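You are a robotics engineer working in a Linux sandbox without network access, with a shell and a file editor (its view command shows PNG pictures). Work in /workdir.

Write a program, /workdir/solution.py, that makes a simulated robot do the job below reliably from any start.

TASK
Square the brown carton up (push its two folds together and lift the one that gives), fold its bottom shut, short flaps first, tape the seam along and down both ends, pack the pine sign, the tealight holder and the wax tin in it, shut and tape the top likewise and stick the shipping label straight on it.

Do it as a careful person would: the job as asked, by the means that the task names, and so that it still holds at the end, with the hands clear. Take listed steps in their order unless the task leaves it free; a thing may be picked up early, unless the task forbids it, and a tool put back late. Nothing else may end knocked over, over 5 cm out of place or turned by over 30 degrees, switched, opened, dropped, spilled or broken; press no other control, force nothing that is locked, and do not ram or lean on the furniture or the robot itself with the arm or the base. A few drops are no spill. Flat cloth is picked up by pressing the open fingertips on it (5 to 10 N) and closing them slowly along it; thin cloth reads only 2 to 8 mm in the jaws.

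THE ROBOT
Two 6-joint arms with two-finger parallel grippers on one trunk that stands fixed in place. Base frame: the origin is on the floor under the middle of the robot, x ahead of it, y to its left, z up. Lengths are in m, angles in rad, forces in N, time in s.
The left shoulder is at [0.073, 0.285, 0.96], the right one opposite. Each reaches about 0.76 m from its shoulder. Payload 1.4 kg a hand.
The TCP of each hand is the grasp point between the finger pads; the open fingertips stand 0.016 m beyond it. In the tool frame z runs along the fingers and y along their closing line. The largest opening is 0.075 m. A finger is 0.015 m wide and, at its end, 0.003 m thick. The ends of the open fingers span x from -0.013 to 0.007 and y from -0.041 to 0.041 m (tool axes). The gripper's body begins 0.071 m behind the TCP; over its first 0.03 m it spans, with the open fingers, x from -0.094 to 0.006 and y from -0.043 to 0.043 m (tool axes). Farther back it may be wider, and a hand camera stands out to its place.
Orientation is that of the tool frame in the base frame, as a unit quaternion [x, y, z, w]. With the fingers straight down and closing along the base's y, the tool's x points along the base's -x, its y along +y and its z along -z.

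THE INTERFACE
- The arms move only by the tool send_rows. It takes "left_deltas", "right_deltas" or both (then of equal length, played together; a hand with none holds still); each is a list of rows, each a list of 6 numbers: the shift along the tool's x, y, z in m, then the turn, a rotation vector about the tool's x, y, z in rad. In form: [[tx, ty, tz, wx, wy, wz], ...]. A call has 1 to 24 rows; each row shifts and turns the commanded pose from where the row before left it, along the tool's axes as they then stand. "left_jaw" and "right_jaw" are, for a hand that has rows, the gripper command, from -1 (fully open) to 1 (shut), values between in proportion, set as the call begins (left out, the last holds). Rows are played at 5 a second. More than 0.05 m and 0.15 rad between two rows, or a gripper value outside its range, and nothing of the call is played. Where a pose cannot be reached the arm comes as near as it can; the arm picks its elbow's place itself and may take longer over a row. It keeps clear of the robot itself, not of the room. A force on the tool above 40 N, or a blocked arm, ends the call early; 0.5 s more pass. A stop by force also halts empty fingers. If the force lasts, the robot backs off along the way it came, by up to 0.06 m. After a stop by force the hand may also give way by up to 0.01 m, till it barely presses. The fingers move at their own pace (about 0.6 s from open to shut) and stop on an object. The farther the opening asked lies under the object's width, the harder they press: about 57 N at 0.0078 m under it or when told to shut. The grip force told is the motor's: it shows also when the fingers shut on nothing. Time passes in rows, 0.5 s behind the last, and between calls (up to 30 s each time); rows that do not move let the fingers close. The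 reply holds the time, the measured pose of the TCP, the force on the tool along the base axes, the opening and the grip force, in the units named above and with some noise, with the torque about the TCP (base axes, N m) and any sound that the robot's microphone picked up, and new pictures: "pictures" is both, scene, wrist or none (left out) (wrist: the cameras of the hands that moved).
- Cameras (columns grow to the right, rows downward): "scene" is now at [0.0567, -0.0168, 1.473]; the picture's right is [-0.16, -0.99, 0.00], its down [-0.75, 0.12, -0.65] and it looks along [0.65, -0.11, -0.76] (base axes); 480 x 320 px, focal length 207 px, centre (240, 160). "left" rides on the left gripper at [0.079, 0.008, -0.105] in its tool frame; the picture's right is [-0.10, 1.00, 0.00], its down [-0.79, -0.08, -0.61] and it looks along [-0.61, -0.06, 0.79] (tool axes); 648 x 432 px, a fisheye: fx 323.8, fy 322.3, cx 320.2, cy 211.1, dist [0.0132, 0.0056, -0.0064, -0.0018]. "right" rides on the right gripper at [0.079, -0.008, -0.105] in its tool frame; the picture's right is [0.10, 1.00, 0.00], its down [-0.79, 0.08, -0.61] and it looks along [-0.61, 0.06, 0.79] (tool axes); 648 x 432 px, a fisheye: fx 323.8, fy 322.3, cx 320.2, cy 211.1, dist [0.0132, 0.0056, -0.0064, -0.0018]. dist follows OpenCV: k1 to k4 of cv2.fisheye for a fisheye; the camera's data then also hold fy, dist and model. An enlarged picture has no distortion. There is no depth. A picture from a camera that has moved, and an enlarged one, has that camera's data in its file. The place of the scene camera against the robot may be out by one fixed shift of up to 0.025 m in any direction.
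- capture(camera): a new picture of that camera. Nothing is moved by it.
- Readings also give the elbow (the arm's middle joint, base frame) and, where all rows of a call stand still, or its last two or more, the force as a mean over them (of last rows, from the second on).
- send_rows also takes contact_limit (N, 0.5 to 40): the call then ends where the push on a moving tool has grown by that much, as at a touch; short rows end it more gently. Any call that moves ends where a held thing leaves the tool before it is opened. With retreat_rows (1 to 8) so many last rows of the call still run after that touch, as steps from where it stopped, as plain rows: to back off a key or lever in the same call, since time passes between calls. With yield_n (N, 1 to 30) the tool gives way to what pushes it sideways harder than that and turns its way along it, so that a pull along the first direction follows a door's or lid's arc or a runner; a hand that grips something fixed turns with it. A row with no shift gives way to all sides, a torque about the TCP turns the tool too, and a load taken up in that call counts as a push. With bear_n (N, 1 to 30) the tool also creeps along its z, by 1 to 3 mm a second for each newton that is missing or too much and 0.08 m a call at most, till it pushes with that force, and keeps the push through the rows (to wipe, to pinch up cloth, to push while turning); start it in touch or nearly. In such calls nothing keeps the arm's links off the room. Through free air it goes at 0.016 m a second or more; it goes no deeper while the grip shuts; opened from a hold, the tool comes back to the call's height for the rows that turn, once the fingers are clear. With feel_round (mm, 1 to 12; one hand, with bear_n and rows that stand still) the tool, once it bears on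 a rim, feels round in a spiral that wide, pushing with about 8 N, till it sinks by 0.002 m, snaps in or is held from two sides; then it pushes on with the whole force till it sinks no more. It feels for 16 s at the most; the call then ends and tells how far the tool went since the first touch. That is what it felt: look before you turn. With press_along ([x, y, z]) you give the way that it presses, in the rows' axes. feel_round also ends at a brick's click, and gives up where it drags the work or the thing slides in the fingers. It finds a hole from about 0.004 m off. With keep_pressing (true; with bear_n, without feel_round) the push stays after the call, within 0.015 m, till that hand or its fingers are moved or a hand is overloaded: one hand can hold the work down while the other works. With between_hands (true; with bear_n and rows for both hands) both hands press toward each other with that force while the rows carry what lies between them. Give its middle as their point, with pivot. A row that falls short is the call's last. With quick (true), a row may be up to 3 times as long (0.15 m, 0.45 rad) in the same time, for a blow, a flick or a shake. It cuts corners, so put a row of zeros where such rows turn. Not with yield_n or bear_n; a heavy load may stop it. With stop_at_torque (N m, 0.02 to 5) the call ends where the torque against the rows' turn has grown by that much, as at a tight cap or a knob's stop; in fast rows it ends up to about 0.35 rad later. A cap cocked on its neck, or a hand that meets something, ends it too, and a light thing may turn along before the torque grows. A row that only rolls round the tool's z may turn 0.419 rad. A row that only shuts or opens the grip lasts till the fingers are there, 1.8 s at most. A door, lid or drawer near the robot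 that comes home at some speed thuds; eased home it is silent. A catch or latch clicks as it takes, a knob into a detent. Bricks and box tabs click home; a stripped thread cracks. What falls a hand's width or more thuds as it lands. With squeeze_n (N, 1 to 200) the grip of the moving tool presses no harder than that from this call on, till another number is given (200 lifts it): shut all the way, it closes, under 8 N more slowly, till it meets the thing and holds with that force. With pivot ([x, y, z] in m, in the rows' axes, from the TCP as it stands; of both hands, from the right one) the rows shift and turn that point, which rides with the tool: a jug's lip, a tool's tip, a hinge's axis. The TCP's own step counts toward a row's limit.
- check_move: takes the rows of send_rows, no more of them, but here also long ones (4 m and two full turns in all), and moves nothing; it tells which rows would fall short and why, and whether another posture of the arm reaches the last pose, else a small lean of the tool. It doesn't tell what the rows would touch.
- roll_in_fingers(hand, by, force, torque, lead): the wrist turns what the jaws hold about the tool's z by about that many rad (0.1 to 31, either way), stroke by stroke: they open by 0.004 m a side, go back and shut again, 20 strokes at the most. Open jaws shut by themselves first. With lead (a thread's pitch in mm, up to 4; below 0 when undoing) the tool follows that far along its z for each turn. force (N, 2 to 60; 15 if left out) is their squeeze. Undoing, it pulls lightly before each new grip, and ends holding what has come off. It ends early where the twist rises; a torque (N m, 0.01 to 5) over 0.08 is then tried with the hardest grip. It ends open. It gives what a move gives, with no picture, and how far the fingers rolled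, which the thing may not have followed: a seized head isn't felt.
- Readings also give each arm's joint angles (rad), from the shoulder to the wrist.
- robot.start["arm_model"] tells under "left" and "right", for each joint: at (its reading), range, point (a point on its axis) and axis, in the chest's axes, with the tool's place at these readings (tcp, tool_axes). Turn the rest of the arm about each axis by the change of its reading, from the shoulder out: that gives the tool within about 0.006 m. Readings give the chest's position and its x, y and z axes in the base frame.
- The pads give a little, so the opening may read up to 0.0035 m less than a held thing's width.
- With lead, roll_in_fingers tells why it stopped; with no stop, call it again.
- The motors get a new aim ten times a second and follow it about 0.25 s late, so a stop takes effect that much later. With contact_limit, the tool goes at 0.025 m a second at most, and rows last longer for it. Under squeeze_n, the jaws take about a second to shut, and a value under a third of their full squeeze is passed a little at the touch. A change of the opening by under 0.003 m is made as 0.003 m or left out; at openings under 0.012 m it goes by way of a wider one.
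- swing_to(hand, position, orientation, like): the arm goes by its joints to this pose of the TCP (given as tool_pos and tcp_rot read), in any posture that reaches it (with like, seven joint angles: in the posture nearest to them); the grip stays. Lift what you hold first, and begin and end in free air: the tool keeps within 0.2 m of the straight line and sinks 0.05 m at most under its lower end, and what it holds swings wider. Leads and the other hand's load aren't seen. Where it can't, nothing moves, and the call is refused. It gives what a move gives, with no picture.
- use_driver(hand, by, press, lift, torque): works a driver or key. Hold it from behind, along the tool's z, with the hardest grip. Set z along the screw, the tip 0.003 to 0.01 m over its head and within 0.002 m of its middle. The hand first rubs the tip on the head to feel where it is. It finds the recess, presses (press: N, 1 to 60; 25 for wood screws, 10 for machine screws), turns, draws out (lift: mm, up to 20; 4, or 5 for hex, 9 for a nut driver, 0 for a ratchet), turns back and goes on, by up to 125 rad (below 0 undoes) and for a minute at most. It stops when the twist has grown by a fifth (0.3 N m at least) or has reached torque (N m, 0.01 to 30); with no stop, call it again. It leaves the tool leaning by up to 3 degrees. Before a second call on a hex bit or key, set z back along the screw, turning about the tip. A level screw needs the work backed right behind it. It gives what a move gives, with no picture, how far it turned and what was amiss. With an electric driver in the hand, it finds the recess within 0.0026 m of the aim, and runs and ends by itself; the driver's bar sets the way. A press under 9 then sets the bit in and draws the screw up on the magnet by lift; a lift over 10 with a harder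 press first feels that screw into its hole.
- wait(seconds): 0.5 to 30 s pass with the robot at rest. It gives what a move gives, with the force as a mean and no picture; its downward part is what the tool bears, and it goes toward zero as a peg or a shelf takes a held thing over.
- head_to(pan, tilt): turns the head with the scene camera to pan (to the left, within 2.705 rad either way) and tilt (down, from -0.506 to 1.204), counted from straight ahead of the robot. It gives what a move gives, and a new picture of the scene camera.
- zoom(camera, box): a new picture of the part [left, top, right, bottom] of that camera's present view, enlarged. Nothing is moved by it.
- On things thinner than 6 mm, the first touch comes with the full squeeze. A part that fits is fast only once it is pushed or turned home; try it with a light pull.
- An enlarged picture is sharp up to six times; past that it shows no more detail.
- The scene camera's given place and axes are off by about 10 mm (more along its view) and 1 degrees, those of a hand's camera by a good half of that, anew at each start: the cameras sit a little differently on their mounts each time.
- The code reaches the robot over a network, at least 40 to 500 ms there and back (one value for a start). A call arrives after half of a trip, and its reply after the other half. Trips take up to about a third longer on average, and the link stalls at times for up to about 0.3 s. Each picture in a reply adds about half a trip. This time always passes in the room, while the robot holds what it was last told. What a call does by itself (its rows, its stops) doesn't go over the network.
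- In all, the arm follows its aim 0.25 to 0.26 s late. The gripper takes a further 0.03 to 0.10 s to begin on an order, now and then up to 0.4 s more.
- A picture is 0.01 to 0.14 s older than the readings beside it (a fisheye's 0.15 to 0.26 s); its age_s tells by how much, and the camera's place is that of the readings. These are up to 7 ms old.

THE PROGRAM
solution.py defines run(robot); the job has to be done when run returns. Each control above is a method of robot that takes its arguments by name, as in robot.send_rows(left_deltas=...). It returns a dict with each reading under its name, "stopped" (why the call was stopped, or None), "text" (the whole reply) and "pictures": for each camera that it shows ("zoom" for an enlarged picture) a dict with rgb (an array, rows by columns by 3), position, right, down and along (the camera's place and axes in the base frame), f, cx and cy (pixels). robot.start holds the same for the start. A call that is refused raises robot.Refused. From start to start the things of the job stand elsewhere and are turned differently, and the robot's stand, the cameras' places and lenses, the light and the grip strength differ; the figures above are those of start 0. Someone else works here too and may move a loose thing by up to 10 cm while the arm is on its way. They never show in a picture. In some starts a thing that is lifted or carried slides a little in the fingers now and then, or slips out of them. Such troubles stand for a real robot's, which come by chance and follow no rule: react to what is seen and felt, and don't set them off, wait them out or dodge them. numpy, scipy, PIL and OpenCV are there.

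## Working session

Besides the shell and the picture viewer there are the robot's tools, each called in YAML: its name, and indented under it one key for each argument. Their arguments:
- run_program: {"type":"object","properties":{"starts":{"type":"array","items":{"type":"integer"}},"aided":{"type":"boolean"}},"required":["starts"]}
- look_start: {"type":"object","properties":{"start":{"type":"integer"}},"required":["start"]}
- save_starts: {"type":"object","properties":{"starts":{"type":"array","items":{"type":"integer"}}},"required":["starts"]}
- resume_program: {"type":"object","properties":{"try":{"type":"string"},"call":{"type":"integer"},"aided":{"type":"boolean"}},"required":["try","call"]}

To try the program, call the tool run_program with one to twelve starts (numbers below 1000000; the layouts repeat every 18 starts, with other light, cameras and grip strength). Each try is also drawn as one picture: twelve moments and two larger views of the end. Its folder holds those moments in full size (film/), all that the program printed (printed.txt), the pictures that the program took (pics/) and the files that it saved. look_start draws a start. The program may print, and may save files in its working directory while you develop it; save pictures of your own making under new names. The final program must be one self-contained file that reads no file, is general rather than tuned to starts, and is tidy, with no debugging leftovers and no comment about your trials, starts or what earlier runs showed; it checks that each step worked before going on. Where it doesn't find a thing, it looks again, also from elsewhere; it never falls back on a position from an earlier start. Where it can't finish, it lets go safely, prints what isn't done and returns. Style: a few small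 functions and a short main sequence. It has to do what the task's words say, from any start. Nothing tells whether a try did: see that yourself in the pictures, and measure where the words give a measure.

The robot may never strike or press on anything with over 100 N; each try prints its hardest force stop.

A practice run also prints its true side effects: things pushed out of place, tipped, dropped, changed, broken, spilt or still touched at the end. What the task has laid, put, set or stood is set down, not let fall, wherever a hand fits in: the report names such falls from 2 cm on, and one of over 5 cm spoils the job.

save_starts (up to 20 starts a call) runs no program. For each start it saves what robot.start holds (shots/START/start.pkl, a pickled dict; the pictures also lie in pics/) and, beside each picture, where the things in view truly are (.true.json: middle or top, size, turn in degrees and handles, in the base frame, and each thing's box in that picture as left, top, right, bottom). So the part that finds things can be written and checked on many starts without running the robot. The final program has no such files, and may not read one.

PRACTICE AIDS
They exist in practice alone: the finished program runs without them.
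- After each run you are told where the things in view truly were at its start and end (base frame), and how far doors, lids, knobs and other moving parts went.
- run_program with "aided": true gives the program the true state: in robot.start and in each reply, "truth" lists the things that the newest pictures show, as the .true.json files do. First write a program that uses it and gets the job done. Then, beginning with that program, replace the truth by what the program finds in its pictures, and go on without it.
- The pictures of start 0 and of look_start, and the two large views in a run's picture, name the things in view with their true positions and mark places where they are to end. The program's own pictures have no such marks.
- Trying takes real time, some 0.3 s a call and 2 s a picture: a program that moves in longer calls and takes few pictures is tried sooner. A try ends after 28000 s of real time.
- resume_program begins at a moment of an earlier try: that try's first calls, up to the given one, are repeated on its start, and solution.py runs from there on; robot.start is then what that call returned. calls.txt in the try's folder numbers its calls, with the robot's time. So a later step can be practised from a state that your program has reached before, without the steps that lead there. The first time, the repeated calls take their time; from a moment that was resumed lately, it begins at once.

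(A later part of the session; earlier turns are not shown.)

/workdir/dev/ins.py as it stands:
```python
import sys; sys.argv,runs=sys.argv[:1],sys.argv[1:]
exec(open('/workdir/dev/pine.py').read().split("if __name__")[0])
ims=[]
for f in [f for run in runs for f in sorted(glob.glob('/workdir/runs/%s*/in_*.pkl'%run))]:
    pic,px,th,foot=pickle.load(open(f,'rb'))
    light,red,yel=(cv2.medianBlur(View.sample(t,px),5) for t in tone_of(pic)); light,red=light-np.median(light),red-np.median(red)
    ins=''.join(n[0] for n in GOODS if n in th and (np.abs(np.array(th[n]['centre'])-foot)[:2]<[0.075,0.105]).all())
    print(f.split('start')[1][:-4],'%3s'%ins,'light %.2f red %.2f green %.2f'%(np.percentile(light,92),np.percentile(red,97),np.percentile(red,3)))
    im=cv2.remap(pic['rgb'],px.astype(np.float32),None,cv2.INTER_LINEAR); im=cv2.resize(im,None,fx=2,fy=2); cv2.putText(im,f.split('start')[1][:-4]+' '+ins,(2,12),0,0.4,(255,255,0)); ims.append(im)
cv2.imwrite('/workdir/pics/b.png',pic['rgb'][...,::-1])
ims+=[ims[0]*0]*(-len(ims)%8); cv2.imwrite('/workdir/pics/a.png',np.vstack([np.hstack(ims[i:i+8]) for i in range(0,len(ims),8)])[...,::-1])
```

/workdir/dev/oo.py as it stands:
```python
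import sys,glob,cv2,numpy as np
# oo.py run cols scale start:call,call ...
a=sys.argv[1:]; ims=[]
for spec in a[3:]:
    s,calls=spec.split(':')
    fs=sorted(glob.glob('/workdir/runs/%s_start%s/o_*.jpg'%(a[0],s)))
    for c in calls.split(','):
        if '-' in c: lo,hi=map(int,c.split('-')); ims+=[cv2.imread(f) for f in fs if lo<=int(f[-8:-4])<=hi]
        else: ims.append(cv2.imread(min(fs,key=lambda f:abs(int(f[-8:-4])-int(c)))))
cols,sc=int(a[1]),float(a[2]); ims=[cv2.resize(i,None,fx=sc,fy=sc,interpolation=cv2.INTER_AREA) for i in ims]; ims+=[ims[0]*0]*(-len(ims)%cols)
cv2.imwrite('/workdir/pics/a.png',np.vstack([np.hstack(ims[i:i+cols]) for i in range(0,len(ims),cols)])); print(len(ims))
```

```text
truly, at the end (base frame, m): brown carton middle [0.457, 0.021, 0.793], turned -91.0 degrees; pine sign middle [0.349, 0.013, 0.757], turned 89.0 degrees; tealight holder middle [0.353, 0.024, 0.786], turned 180.0 degrees; wax tin middle [0.511, -0.021, 0.754], turned 92.0 degrees; shipping label middle [0.566, 0.392, 0.83], turned -89.0 degrees; red tape gun middle [0.397, 0.438, 0.784], turned -70.0 degrees; red work board middle [0.428, -0.424, 0.747], turned 14.0 degrees; brown carton left top flap middle [0.381, 0.143, 0.874], turned to -25.8 degrees (shut 90.0, open 0.0); black work board middle [0.502, 0.319, 0.747], turned -89.0 degrees; label feeder middle [0.592, 0.393, 0.792], turned -89.0 degrees; brown carton left wall middle [0.382, 0.126, 0.792], turned to 87.5 degrees (shut 90.0, open 0.0)
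truly, parts that move: brown carton left bottom flap turns from 90 (shut) to 0 (open) degrees: 0 at the start, -44.4 to 172 on the way, 89.8 at the end; brown carton back bottom flap turns from 90 (shut) to 0 (open) degrees: 0 at the start, -6.4 to 90.5 on the way, 89.9 at the end; brown carton back wall turns from 90 (shut) to 0 (open) degrees: 178 at the start, 45 to 178 on the way, 92.5 at the end; brown carton front bottom flap turns from 90 (shut) to 0 (open) degrees: 0 at the start, -1.5 to 90.4 on the way, 90.1 at the end; brown carton left wall turns from 90 (shut) to 0 (open) degrees: 2 at the start, 2 to 135 on the way, 87.5 at the end; brown carton back top flap turns from 90 (shut) to 0 (open) degrees: 0 at the start, -0.4 to 2.5 on the way, 0.9 at the end; brown carton left top flap turns from 90 (shut) to 0 (open) degrees: 0 at the start, -68.6 to 1.4 on the way, -25.8 at the end; brown carton front top flap turns from 90 (shut) to 0 (open) degrees: 0 at the start, -1.9 to 4.1 on the way, 0.9 at the end
DONE to step 8 #417
pine: FELL IN (-31 -9 17) tilt 0
teal: D12 #491 D8 #518 packed (-26 1 46) tilt 0
wax : D11 #578 D14 #615 [the wax tin is not found] #665 [the wax tin is not found] #712 [the wax tin is not found] FAILED

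start 406: the program ran to its end; ended at 1175 s after 642 calls; force stops 0; side effects: order sign was dropped, not set down; pine sign was let fall 17 cm into its place; picture: runs/249_start406/film.png
truly, at the start (base frame, m): pine sign middle [0.325, -0.37, 0.764], turned 123.0 degrees; brown carton inside top [0.357, 0.189, 0.818], turned -96.0 degrees; tealight holder middle [0.402, -0.265, 0.775], turned 117.0 degrees; wax tin middle [0.452, -0.349, 0.769], turned 121.0 degrees; shipping label middle [0.493, 0.548, 0.83], turned -93.0 degrees; brown carton left bottom flap middle [0.32, 0.223, 0.748], turned to 0.0 degrees (shut 90.0, open 0.0); brown carton front bottom flap middle [0.313, 0.194, 0.742], turned to 0.0 degrees (shut 90.0, open 0.0); brown carton left wall middle [0.405, 0.214, 0.748], turned to 2.0 degrees (shut 90.0, open 0.0); brown carton left top flap middle [0.489, 0.205, 0.748], turned to 0.0 degrees (shut 90.0, open 0.0); brown carton front top flap middle [0.49, 0.175, 0.742], turned to 0.0 degrees (shut 90.0, open 0.0); brown carton back bottom flap middle [0.297, 0.044, 0.751], turned to 0.0 degrees (shut 90.0, open 0.0); red tape gun middle [0.415, 0.412, 0.784], turned -3.0 degrees; brown carton back wall middle [0.386, 0.035, 0.751], turned to 178.0 degrees (shut 90.0, open 0.0); brown carton back top flap middle [0.474, 0.026, 0.751], turned to 0.0 degrees (shut 90.0, open 0.0); black work board middle [0.425, 0.479, 0.747], turned -93.0 degrees; carton leaflet middle [0.643, 0.097, 0.873], turned -90.0 degrees
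truly, at the end (base frame, m): brown carton middle [0.455, -0.043, 0.792], turned -89.0 degrees; pine sign middle [0.416, -0.301, 0.802], turned 178.0 degrees; tealight holder middle [0.403, -0.265, 0.775], turned 117.0 degrees; wax tin middle [0.452, -0.349, 0.769], turned 121.0 degrees; shipping label middle [0.493, 0.548, 0.83], turned -93.0 degrees; red tape gun middle [0.344, 0.497, 0.784], turned -61.0 degrees; black work board middle [0.425, 0.479, 0.747], turned -93.0 degrees; red work board middle [0.385, -0.334, 0.747], turned 121.0 degrees; label feeder middle [0.519, 0.547, 0.792], turned -93.0 degrees; brown carton right wall middle [0.38, -0.149, 0.792], turned to 92.0 degrees (shut 90.0, open 0.0)
truly, parts that move: brown carton left bottom flap turns from 90 (shut) to 0 (open) degrees: 0 at the start, -43.6 to 172 on the way, 91.1 at the end; brown carton front bottom flap turns from 90 (shut) to 0 (open) degrees: 0 at the start, 0 to 90.5 on the way, 90.1 at the end; brown carton left wall turns from 90 (shut) to 0 (open) degrees: 2 at the start, 2 to 135 on the way, 92 at the end; brown carton left top flap turns from 90 (shut) to 0 (open) degrees: 0 at the start, -69.4 to 0.9 on the way, -26.4 at the end; brown carton front top flap turns from 90 (shut) to 0 (open) degrees: 0 at the start, -1.9 to 6 on the way, -1.4 at the end; brown carton back bottom flap turns from 90 (shut) to 0 (open) degrees: 0 at the start, -6.2 to 90.5 on the way, 90.2 at the end; brown carton back wall turns from 90 (shut) to 0 (open) degrees: 178 at the start, 45 to 178 on the way, 88 at the end; brown carton back top flap turns from 90 (shut) to 0 (open) degrees: 0 at the start, -0.4 to 1.9 on the way, 1 at the end
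DONE to step 8 #358
pine: D5 #391 D14 #418 [the wax tin is not found] #440 [the wax tin is not found] #462 [the wax tin is not found] FAILED
teal: [the wax tin is not found] #503 [the wax tin is not found] #523 [the wax tin is not found] #543 [the wax tin is not found] FAILED
wax : [the wax tin is not found] #582 [the wax tin is not found] #602 [the wax tin is not found] #622 [the wax tin is not found] FAILED

start 407: the program ran to its end; ended at 1610 s after 906 calls; force stops 0; side effects: none; picture: runs/249_start407/film.png
truly, at the start (base frame, m): pine sign middle [0.487, -0.344, 0.764], turned -94.0 degrees; brown carton inside top [0.356, 0.029, 0.818], turned -97.0 degrees; tealight holder middle [0.363, -0.38, 0.775], turned -100.0 degrees; wax tin middle [0.373, -0.283, 0.769], turned -96.0 degrees; shipping label middle [0.54, 0.426, 0.83], turned -86.0 degrees; brown carton back bottom flap middle [0.294, -0.114, 0.751], turned to 0.0 degrees (shut 90.0, open 0.0); brown carton left bottom flap middle [0.319, 0.064, 0.748], turned to 0.0 degrees (shut 90.0, open 0.0); brown carton back wall middle [0.382, -0.125, 0.751], turned to 178.0 degrees (shut 90.0, open 0.0); brown carton front bottom flap middle [0.312, 0.035, 0.742], turned to 0.0 degrees (shut 90.0, open 0.0); brown carton left wall middle [0.404, 0.054, 0.748], turned to 2.0 degrees (shut 90.0, open 0.0); brown carton back top flap middle [0.47, -0.135, 0.751], turned to 0.0 degrees (shut 90.0, open 0.0); brown carton left top flap middle [0.488, 0.044, 0.748], turned to 0.0 degrees (shut 90.0, open 0.0); red work board middle [0.418, -0.336, 0.747], turned -96.0 degrees; red tape gun middle [0.479, 0.282, 0.784], turned 4.0 degrees; black work board middle [0.481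, 0.35, 0.747], turned -86.0 degrees; carton leaflet middle [0.698, -0.03, 0.873], turned -90.0 degrees
truly, at the end (base frame, m): brown carton middle [0.462, -0.079, 0.792], turned -92.0 degrees; pine sign middle [0.425, -0.086, 0.757], turned 87.0 degrees; tealight holder middle [0.4, -0.21, 0.76], turned 86.0 degrees; wax tin middle [0.42, -0.079, 0.78], turned 73.0 degrees; red tape gun middle [0.369, 0.443, 0.784], turned -70.0 degrees; red work board middle [0.418, -0.339, 0.747], turned -96.0 degrees; brown carton right top flap middle [0.381, -0.198, 0.873], turned to -27.3 degrees (shut 90.0, open 0.0); black work board middle [0.481, 0.35, 0.747], turned -86.0 degrees; label feeder middle [0.566, 0.428, 0.792], turned -86.0 degrees; brown carton right wall middle [0.382, -0.18, 0.793], turned to 92.1 degrees (shut 90.0, open 0.0)
truly, parts that move: brown carton back bottom flap turns from 90 (shut) to 0 (open) degrees: 0 at the start, -6.5 to 90.5 on the way, 89.8 at the end; brown carton left bottom flap turns from 90 (shut) to 0 (open) degrees: 0 at the start, -44.7 to 172 on the way, 89.7 at the end; brown carton back wall turns from 90 (shut) to 0 (open) degrees: 178 at the start, 45 to 178 on the way, 87.9 at the end; brown carton front bottom flap turns from 90 (shut) to 0 (open) degrees: 0 at the start, -0.5 to 90.5 on the way, 89.9 at the end; brown carton left wall turns from 90 (shut) to 0 (open) degrees: 2 at the start, 2 to 135 on the way, 92.1 at the end; brown carton back top flap turns from 90 (shut) to 0 (open) degrees: 0 at the start, -0.6 to 2.3 on the way, 1.1 at the end; brown carton left top flap turns from 90 (shut) to 0 (open) degrees: 0 at the start, -69.7 to 0.1 on the way, -26.7 at the end; brown carton front top flap turns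 from 90 (shut) to 0 (open) degrees: 0 at the start, -3.8 to 7.1 on the way, -1.3 at the end
DONE to step 8 #417
pine: D11 #450 D18 #487 packed (35 -14 17) tilt 0
teal: D14 #596 D7 #641 [the tealight holder is not found] #684 [the tealight holder is not found] #727 [the tealight holder is not found] FAILED
wax : D11 #808 D7 #833 packed (34 -8 40) tilt 0
```

```bash
cd /workdir; for f in runs*/2[0-4][0-9]_start*/log.txt; do case $f in *247_*|*249_*|*248_*) continue;; esac; awk -v f=$f '/> (stow_good|pick_good)/{l=$0} /T .*(stow_good|pick_good).*(left the|stopped)/{print f, l, "|", substr($0,1,110)}' $f; done | cut -c1-200 | tail -40; python3 dev/ins.py 249 > /tmp/ins.txt; sort -k2,2 /tmp/ins.txt | awk '{printf "%s | ", $0; if (NR%2==0) print ""}' | sed 's/light //g;s/red //g;s/green //g'
```

```text
runs/200_start115/log.txt  766 #427 > pick_good | #438 T pack>pick_good>play>play: the arm was stopped: stopped in row 4 (right hand): the held thing left the t
runs/200_start122/log.txt  709 #363 > pick_good | #375 T pack>pick_good>play>play: the arm was stopped: stopped in row 4 (right hand): the held thing left the t
runs/204_start130/log.txt  736 #368 > pick_good | #380 T pack>pick_good>play>play: the arm was stopped: stopped in row 4 (right hand): the held thing left the t
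runs/204_start138/log.txt  806 #410 > stow_good | #412 T pack>stow_good>approach>travel>play>play: the arm was stopped: stopped in row 7 (right hand): the held 
runs/211_start218/log.txt  888 #428 > stow_good | #430 T pack>stow_good>approach>travel>play>play: the arm was stopped: stopped in row 1 (right hand): the held 
runs/217_start310/log.txt  973 #478 > stow_good | #480 T pack>stow_good>approach>travel>play>play: the arm was stopped: stopped in row 16 (right hand): the held
runs/217_start323/log.txt  688 #362 > pick_good | #375 T pack>pick_good>play>play: the arm was stopped: out of reach
runs/217_start323/log.txt  722 #387 > pick_good | #397 T pack>pick_good>play>play: the arm was stopped: out of reach
runs/218_start310/log.txt 1123 #560 > pick_good | #569 T pack>pick_good>play>play: the arm was stopped: out of reach
runs/218_start310/log.txt 1174 #593 > stow_good | #595 T pack>stow_good>approach>travel>play>play: the arm was stopped: stopped in row 6 (right hand): the held 
runs/240_start338/log.txt  761 #384 > pick_good | #395 T pack>pick_good>play>play: the arm was stopped: stopped in row 4 (right hand): the held thing left the t
runs/240_start338/log.txt  802 #419 > stow_good | #421 T pack>stow_good>approach>travel>play>play: the arm was stopped: stopped in row 1 (right hand): the held 
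runs/240_start349/log.txt  709 #366 > pick_good | #378 T pack>pick_good>play>play: the arm was stopped: stopped in row 4 (right hand): the held thing left the t
396/in_373     0.21 0.05 -0.05 | 396/in_402     0.21 0.06 -0.05 | 
396/in_409     0.20 0.06 -0.05 | 397/in_386     0.26 0.07 -0.05 | 
398/in_392     0.18 0.06 -0.06 | 399/in_385     0.38 0.08 -0.04 | 
399/in_412     0.39 0.08 -0.04 | 399/in_419     0.37 0.08 -0.04 | 
400/in_425     0.17 0.07 -0.06 | 400/in_482     0.17 0.08 -0.05 | 
401/in_382     0.19 0.07 -0.06 | 402/in_398     0.18 0.07 -0.06 | 
402/in_426     0.19 0.07 -0.06 | 402/in_433     0.17 0.07 -0.06 | 
403/in_455     0.17 0.06 -0.05 | 404/in_368     0.16 0.08 -0.04 | 
405/in_423     0.12 0.06 -0.05 | 406/in_363     0.16 0.10 -0.03 | 
407/in_422     0.15 0.07 -0.04 | 407/in_476     0.16 0.07 -0.04 | 
397/in_588   p 0.37 0.12 -0.05 | 397/in_678   p 0.37 0.12 -0.05 | 
397/in_685   p 0.37 0.12 -0.05 | 398/in_553   p 0.34 0.11 -0.06 | 
404/in_396   p 0.48 0.06 -0.06 | 404/in_403   p 0.48 0.06 -0.05 | 
404/in_457   p 0.47 0.06 -0.05 | 405/in_453   p 0.31 0.04 -0.06 | 
405/in_461   p 0.30 0.04 -0.06 | 407/in_557   p 0.22 0.10 -0.05 | 
407/in_585   p 0.22 0.10 -0.04 | 396/in_492   t 0.25 0.32 -0.07 | 
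399/in_537   t 0.50 0.30 -0.07 | 400/in_723   t 0.24 0.32 -0.08 | 
400/in_775   t 0.24 0.29 -0.08 | 401/in_568   t 0.22 0.31 -0.08 | 
402/in_560   t 0.24 0.27 -0.09 | 403/in_743   t 0.25 0.33 -0.07 | 
404/in_582  pt 0.45 0.25 -0.06 | 405/in_549  pt 0.27 0.32 -0.08 | 
405/in_604  pt 0.27 0.31 -0.08 | 397/in_773  pw 0.40 0.12 -0.51 | 
398/in_862  pw 0.28 0.13 -0.57 | 407/in_901  pw 0.20 0.11 -0.49 | 
396/in_520  tw 0.27 0.28 -0.59 | 396/in_527  tw 0.28 0.28 -0.59 | 
399/in_661  tw 0.61 0.32 -0.50 | 400/in_816  tw 0.28 0.30 -0.56 | 
401/in_648  tw 0.26 0.31 -0.53 | 403/in_902  tw 0.27 0.29 -0.58 | 
404/in_634 ptw 0.47 0.26 -0.19 | 
```

View /workdir/pics/a.png

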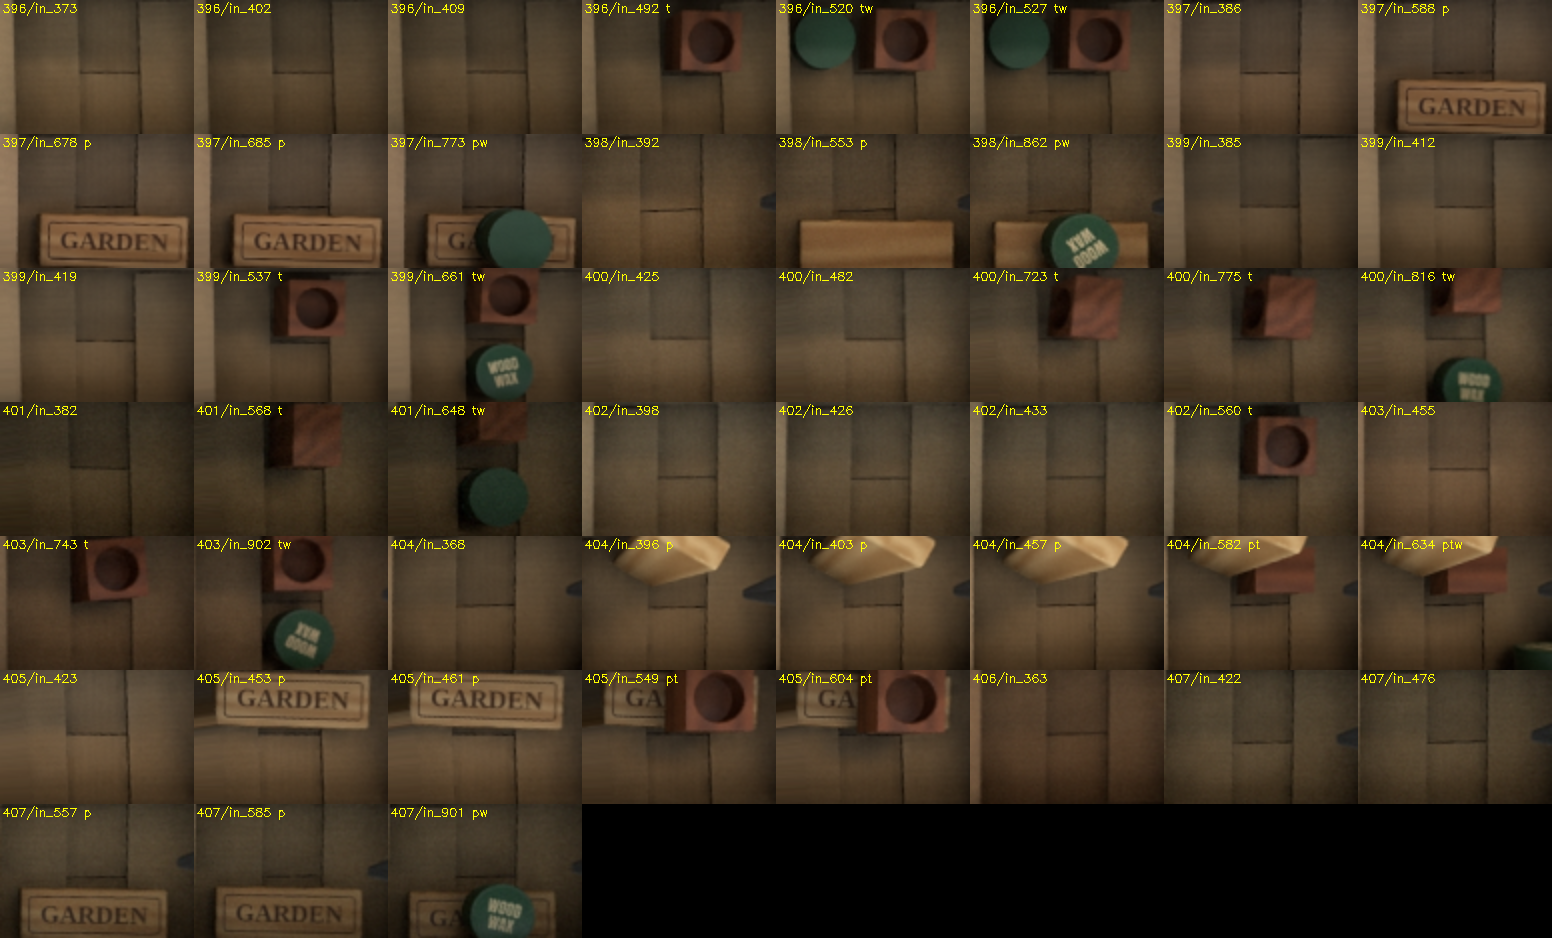

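```bash
cd /workdir; grep -A1 "again" runs/249_start401/log.txt | head -5 | cut -c1-120; sed -n '/#410 > again/,/#436 > again/p' runs/249_start401/log.txt | cut -c1-140 | grep -v "^  *[~^]\|File"; sed -n '/#641 > again/,/#684 > again/p' runs/249_start407/log.txt | cut -c1-140| grep -v "^  *[~^]\|File"; python3 dev/oo.py 249 5 0.64 401:412,413,414,425,426 407:672,673,674,675,676 398:622,623,624 403:549,550,551 405:654,655 397:457,458
```

```text
 762 #410 > again pine sign (47 -188 18) tilt 18
 768 #413 > pick_good
--
 788 #436 > again pine sign (47 -188 18) tilt 18
 788 #437 > pick_good
 762 #410 > again pine sign (47 -188 18) tilt 18
 768 #413 > pick_good
    log(arms,'> '+name); save(); return f(arms,*a,**k)
    if grasp_room(arms, best_grasp(arms, name, eyes.good(name))) < 0.003:
    raise Trouble(f'the {name} is not found')
<run_path>.Trouble: the pine sign is not found

 778 #426 > let_go
     #428 REACH right [ 0.222 -0.12   1.015] [0.8 0.1 1.6 1.6 0.  0.1] [-0.03]
 788 #436 > again pine sign (47 -188 18) tilt 18
1163 #641 > again tealight holder (22 -200 20) tilt 180
1176 #650 > tow
1183 #652 BOX 3 (0.378 0.029) y-2 a90[  5  -6 -28 -24] ?
1196 #660 BOX 3 (0.382 0.030) y-2 a90[  5  -6 -28 -24]
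s
    DROPPED[0]=0; pack(arms,eyes,name); line+=(' FELL IN ' if DROPPED[0] else ' packed ')+where(eyes,name); break
    expect(name not in eyes.lifted or uncover(arms, eyes, name), f'the {name} is not found')
    raise Trouble(what)
<run_path>.Trouble: the tealight holder is not found

1216 #674 > let_go
1227 #682 BOX 3 (0.378 0.031) y-3 a90[  6  -7 -28 -24] ?
1227 #684 > again tealight holder (23 -202 20) tilt 180
20
```

View /workdir/pics/a.png

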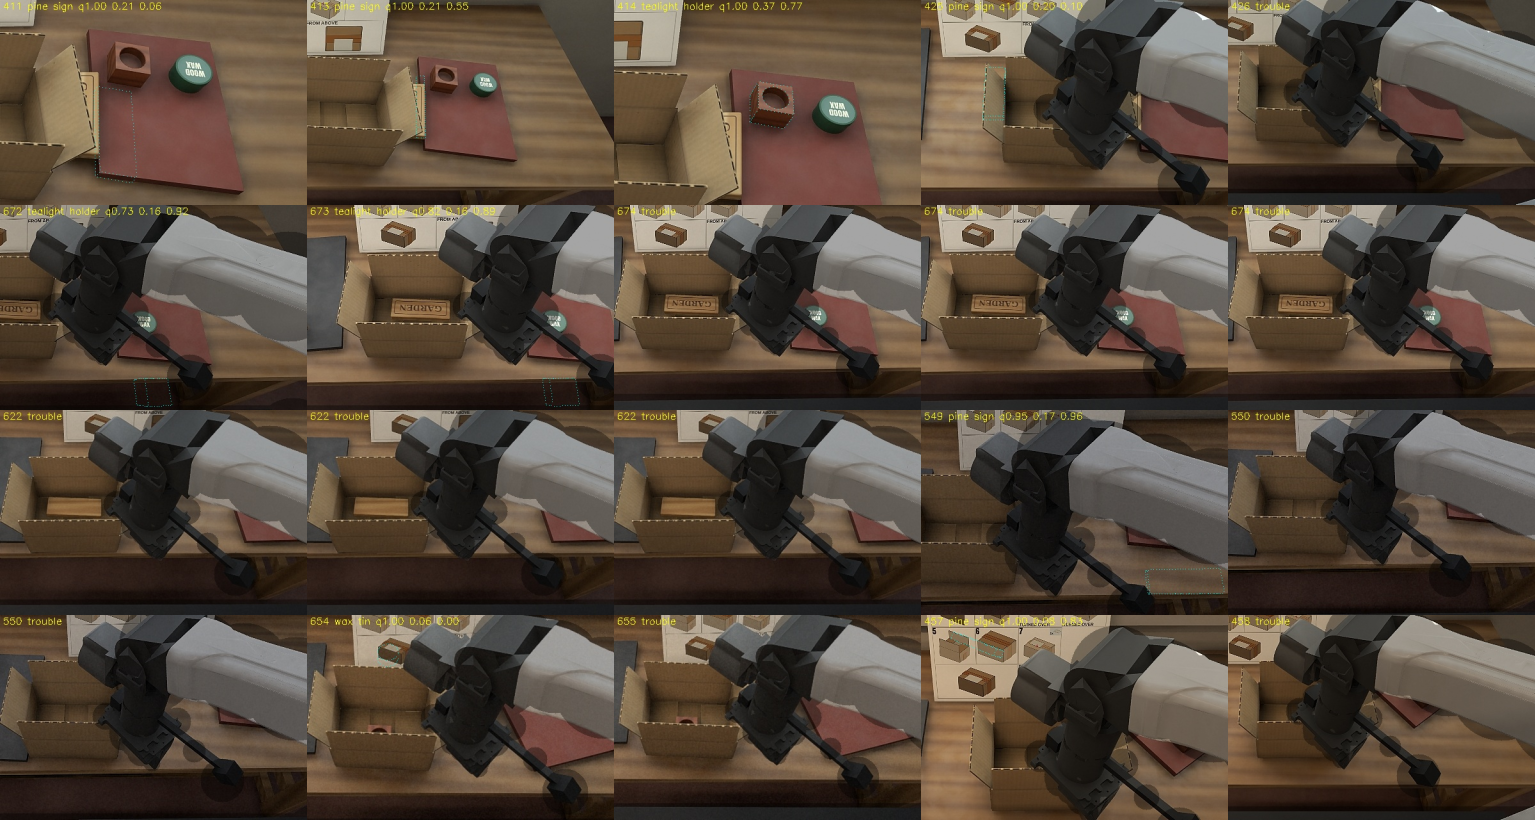

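```bash
cd /workdir; python3 dev/oo.py 249 5 0.64 407:662-667 398:611-615 403:539-543 405:645-648 397:447-451 402:640-646
```

```text
20
```

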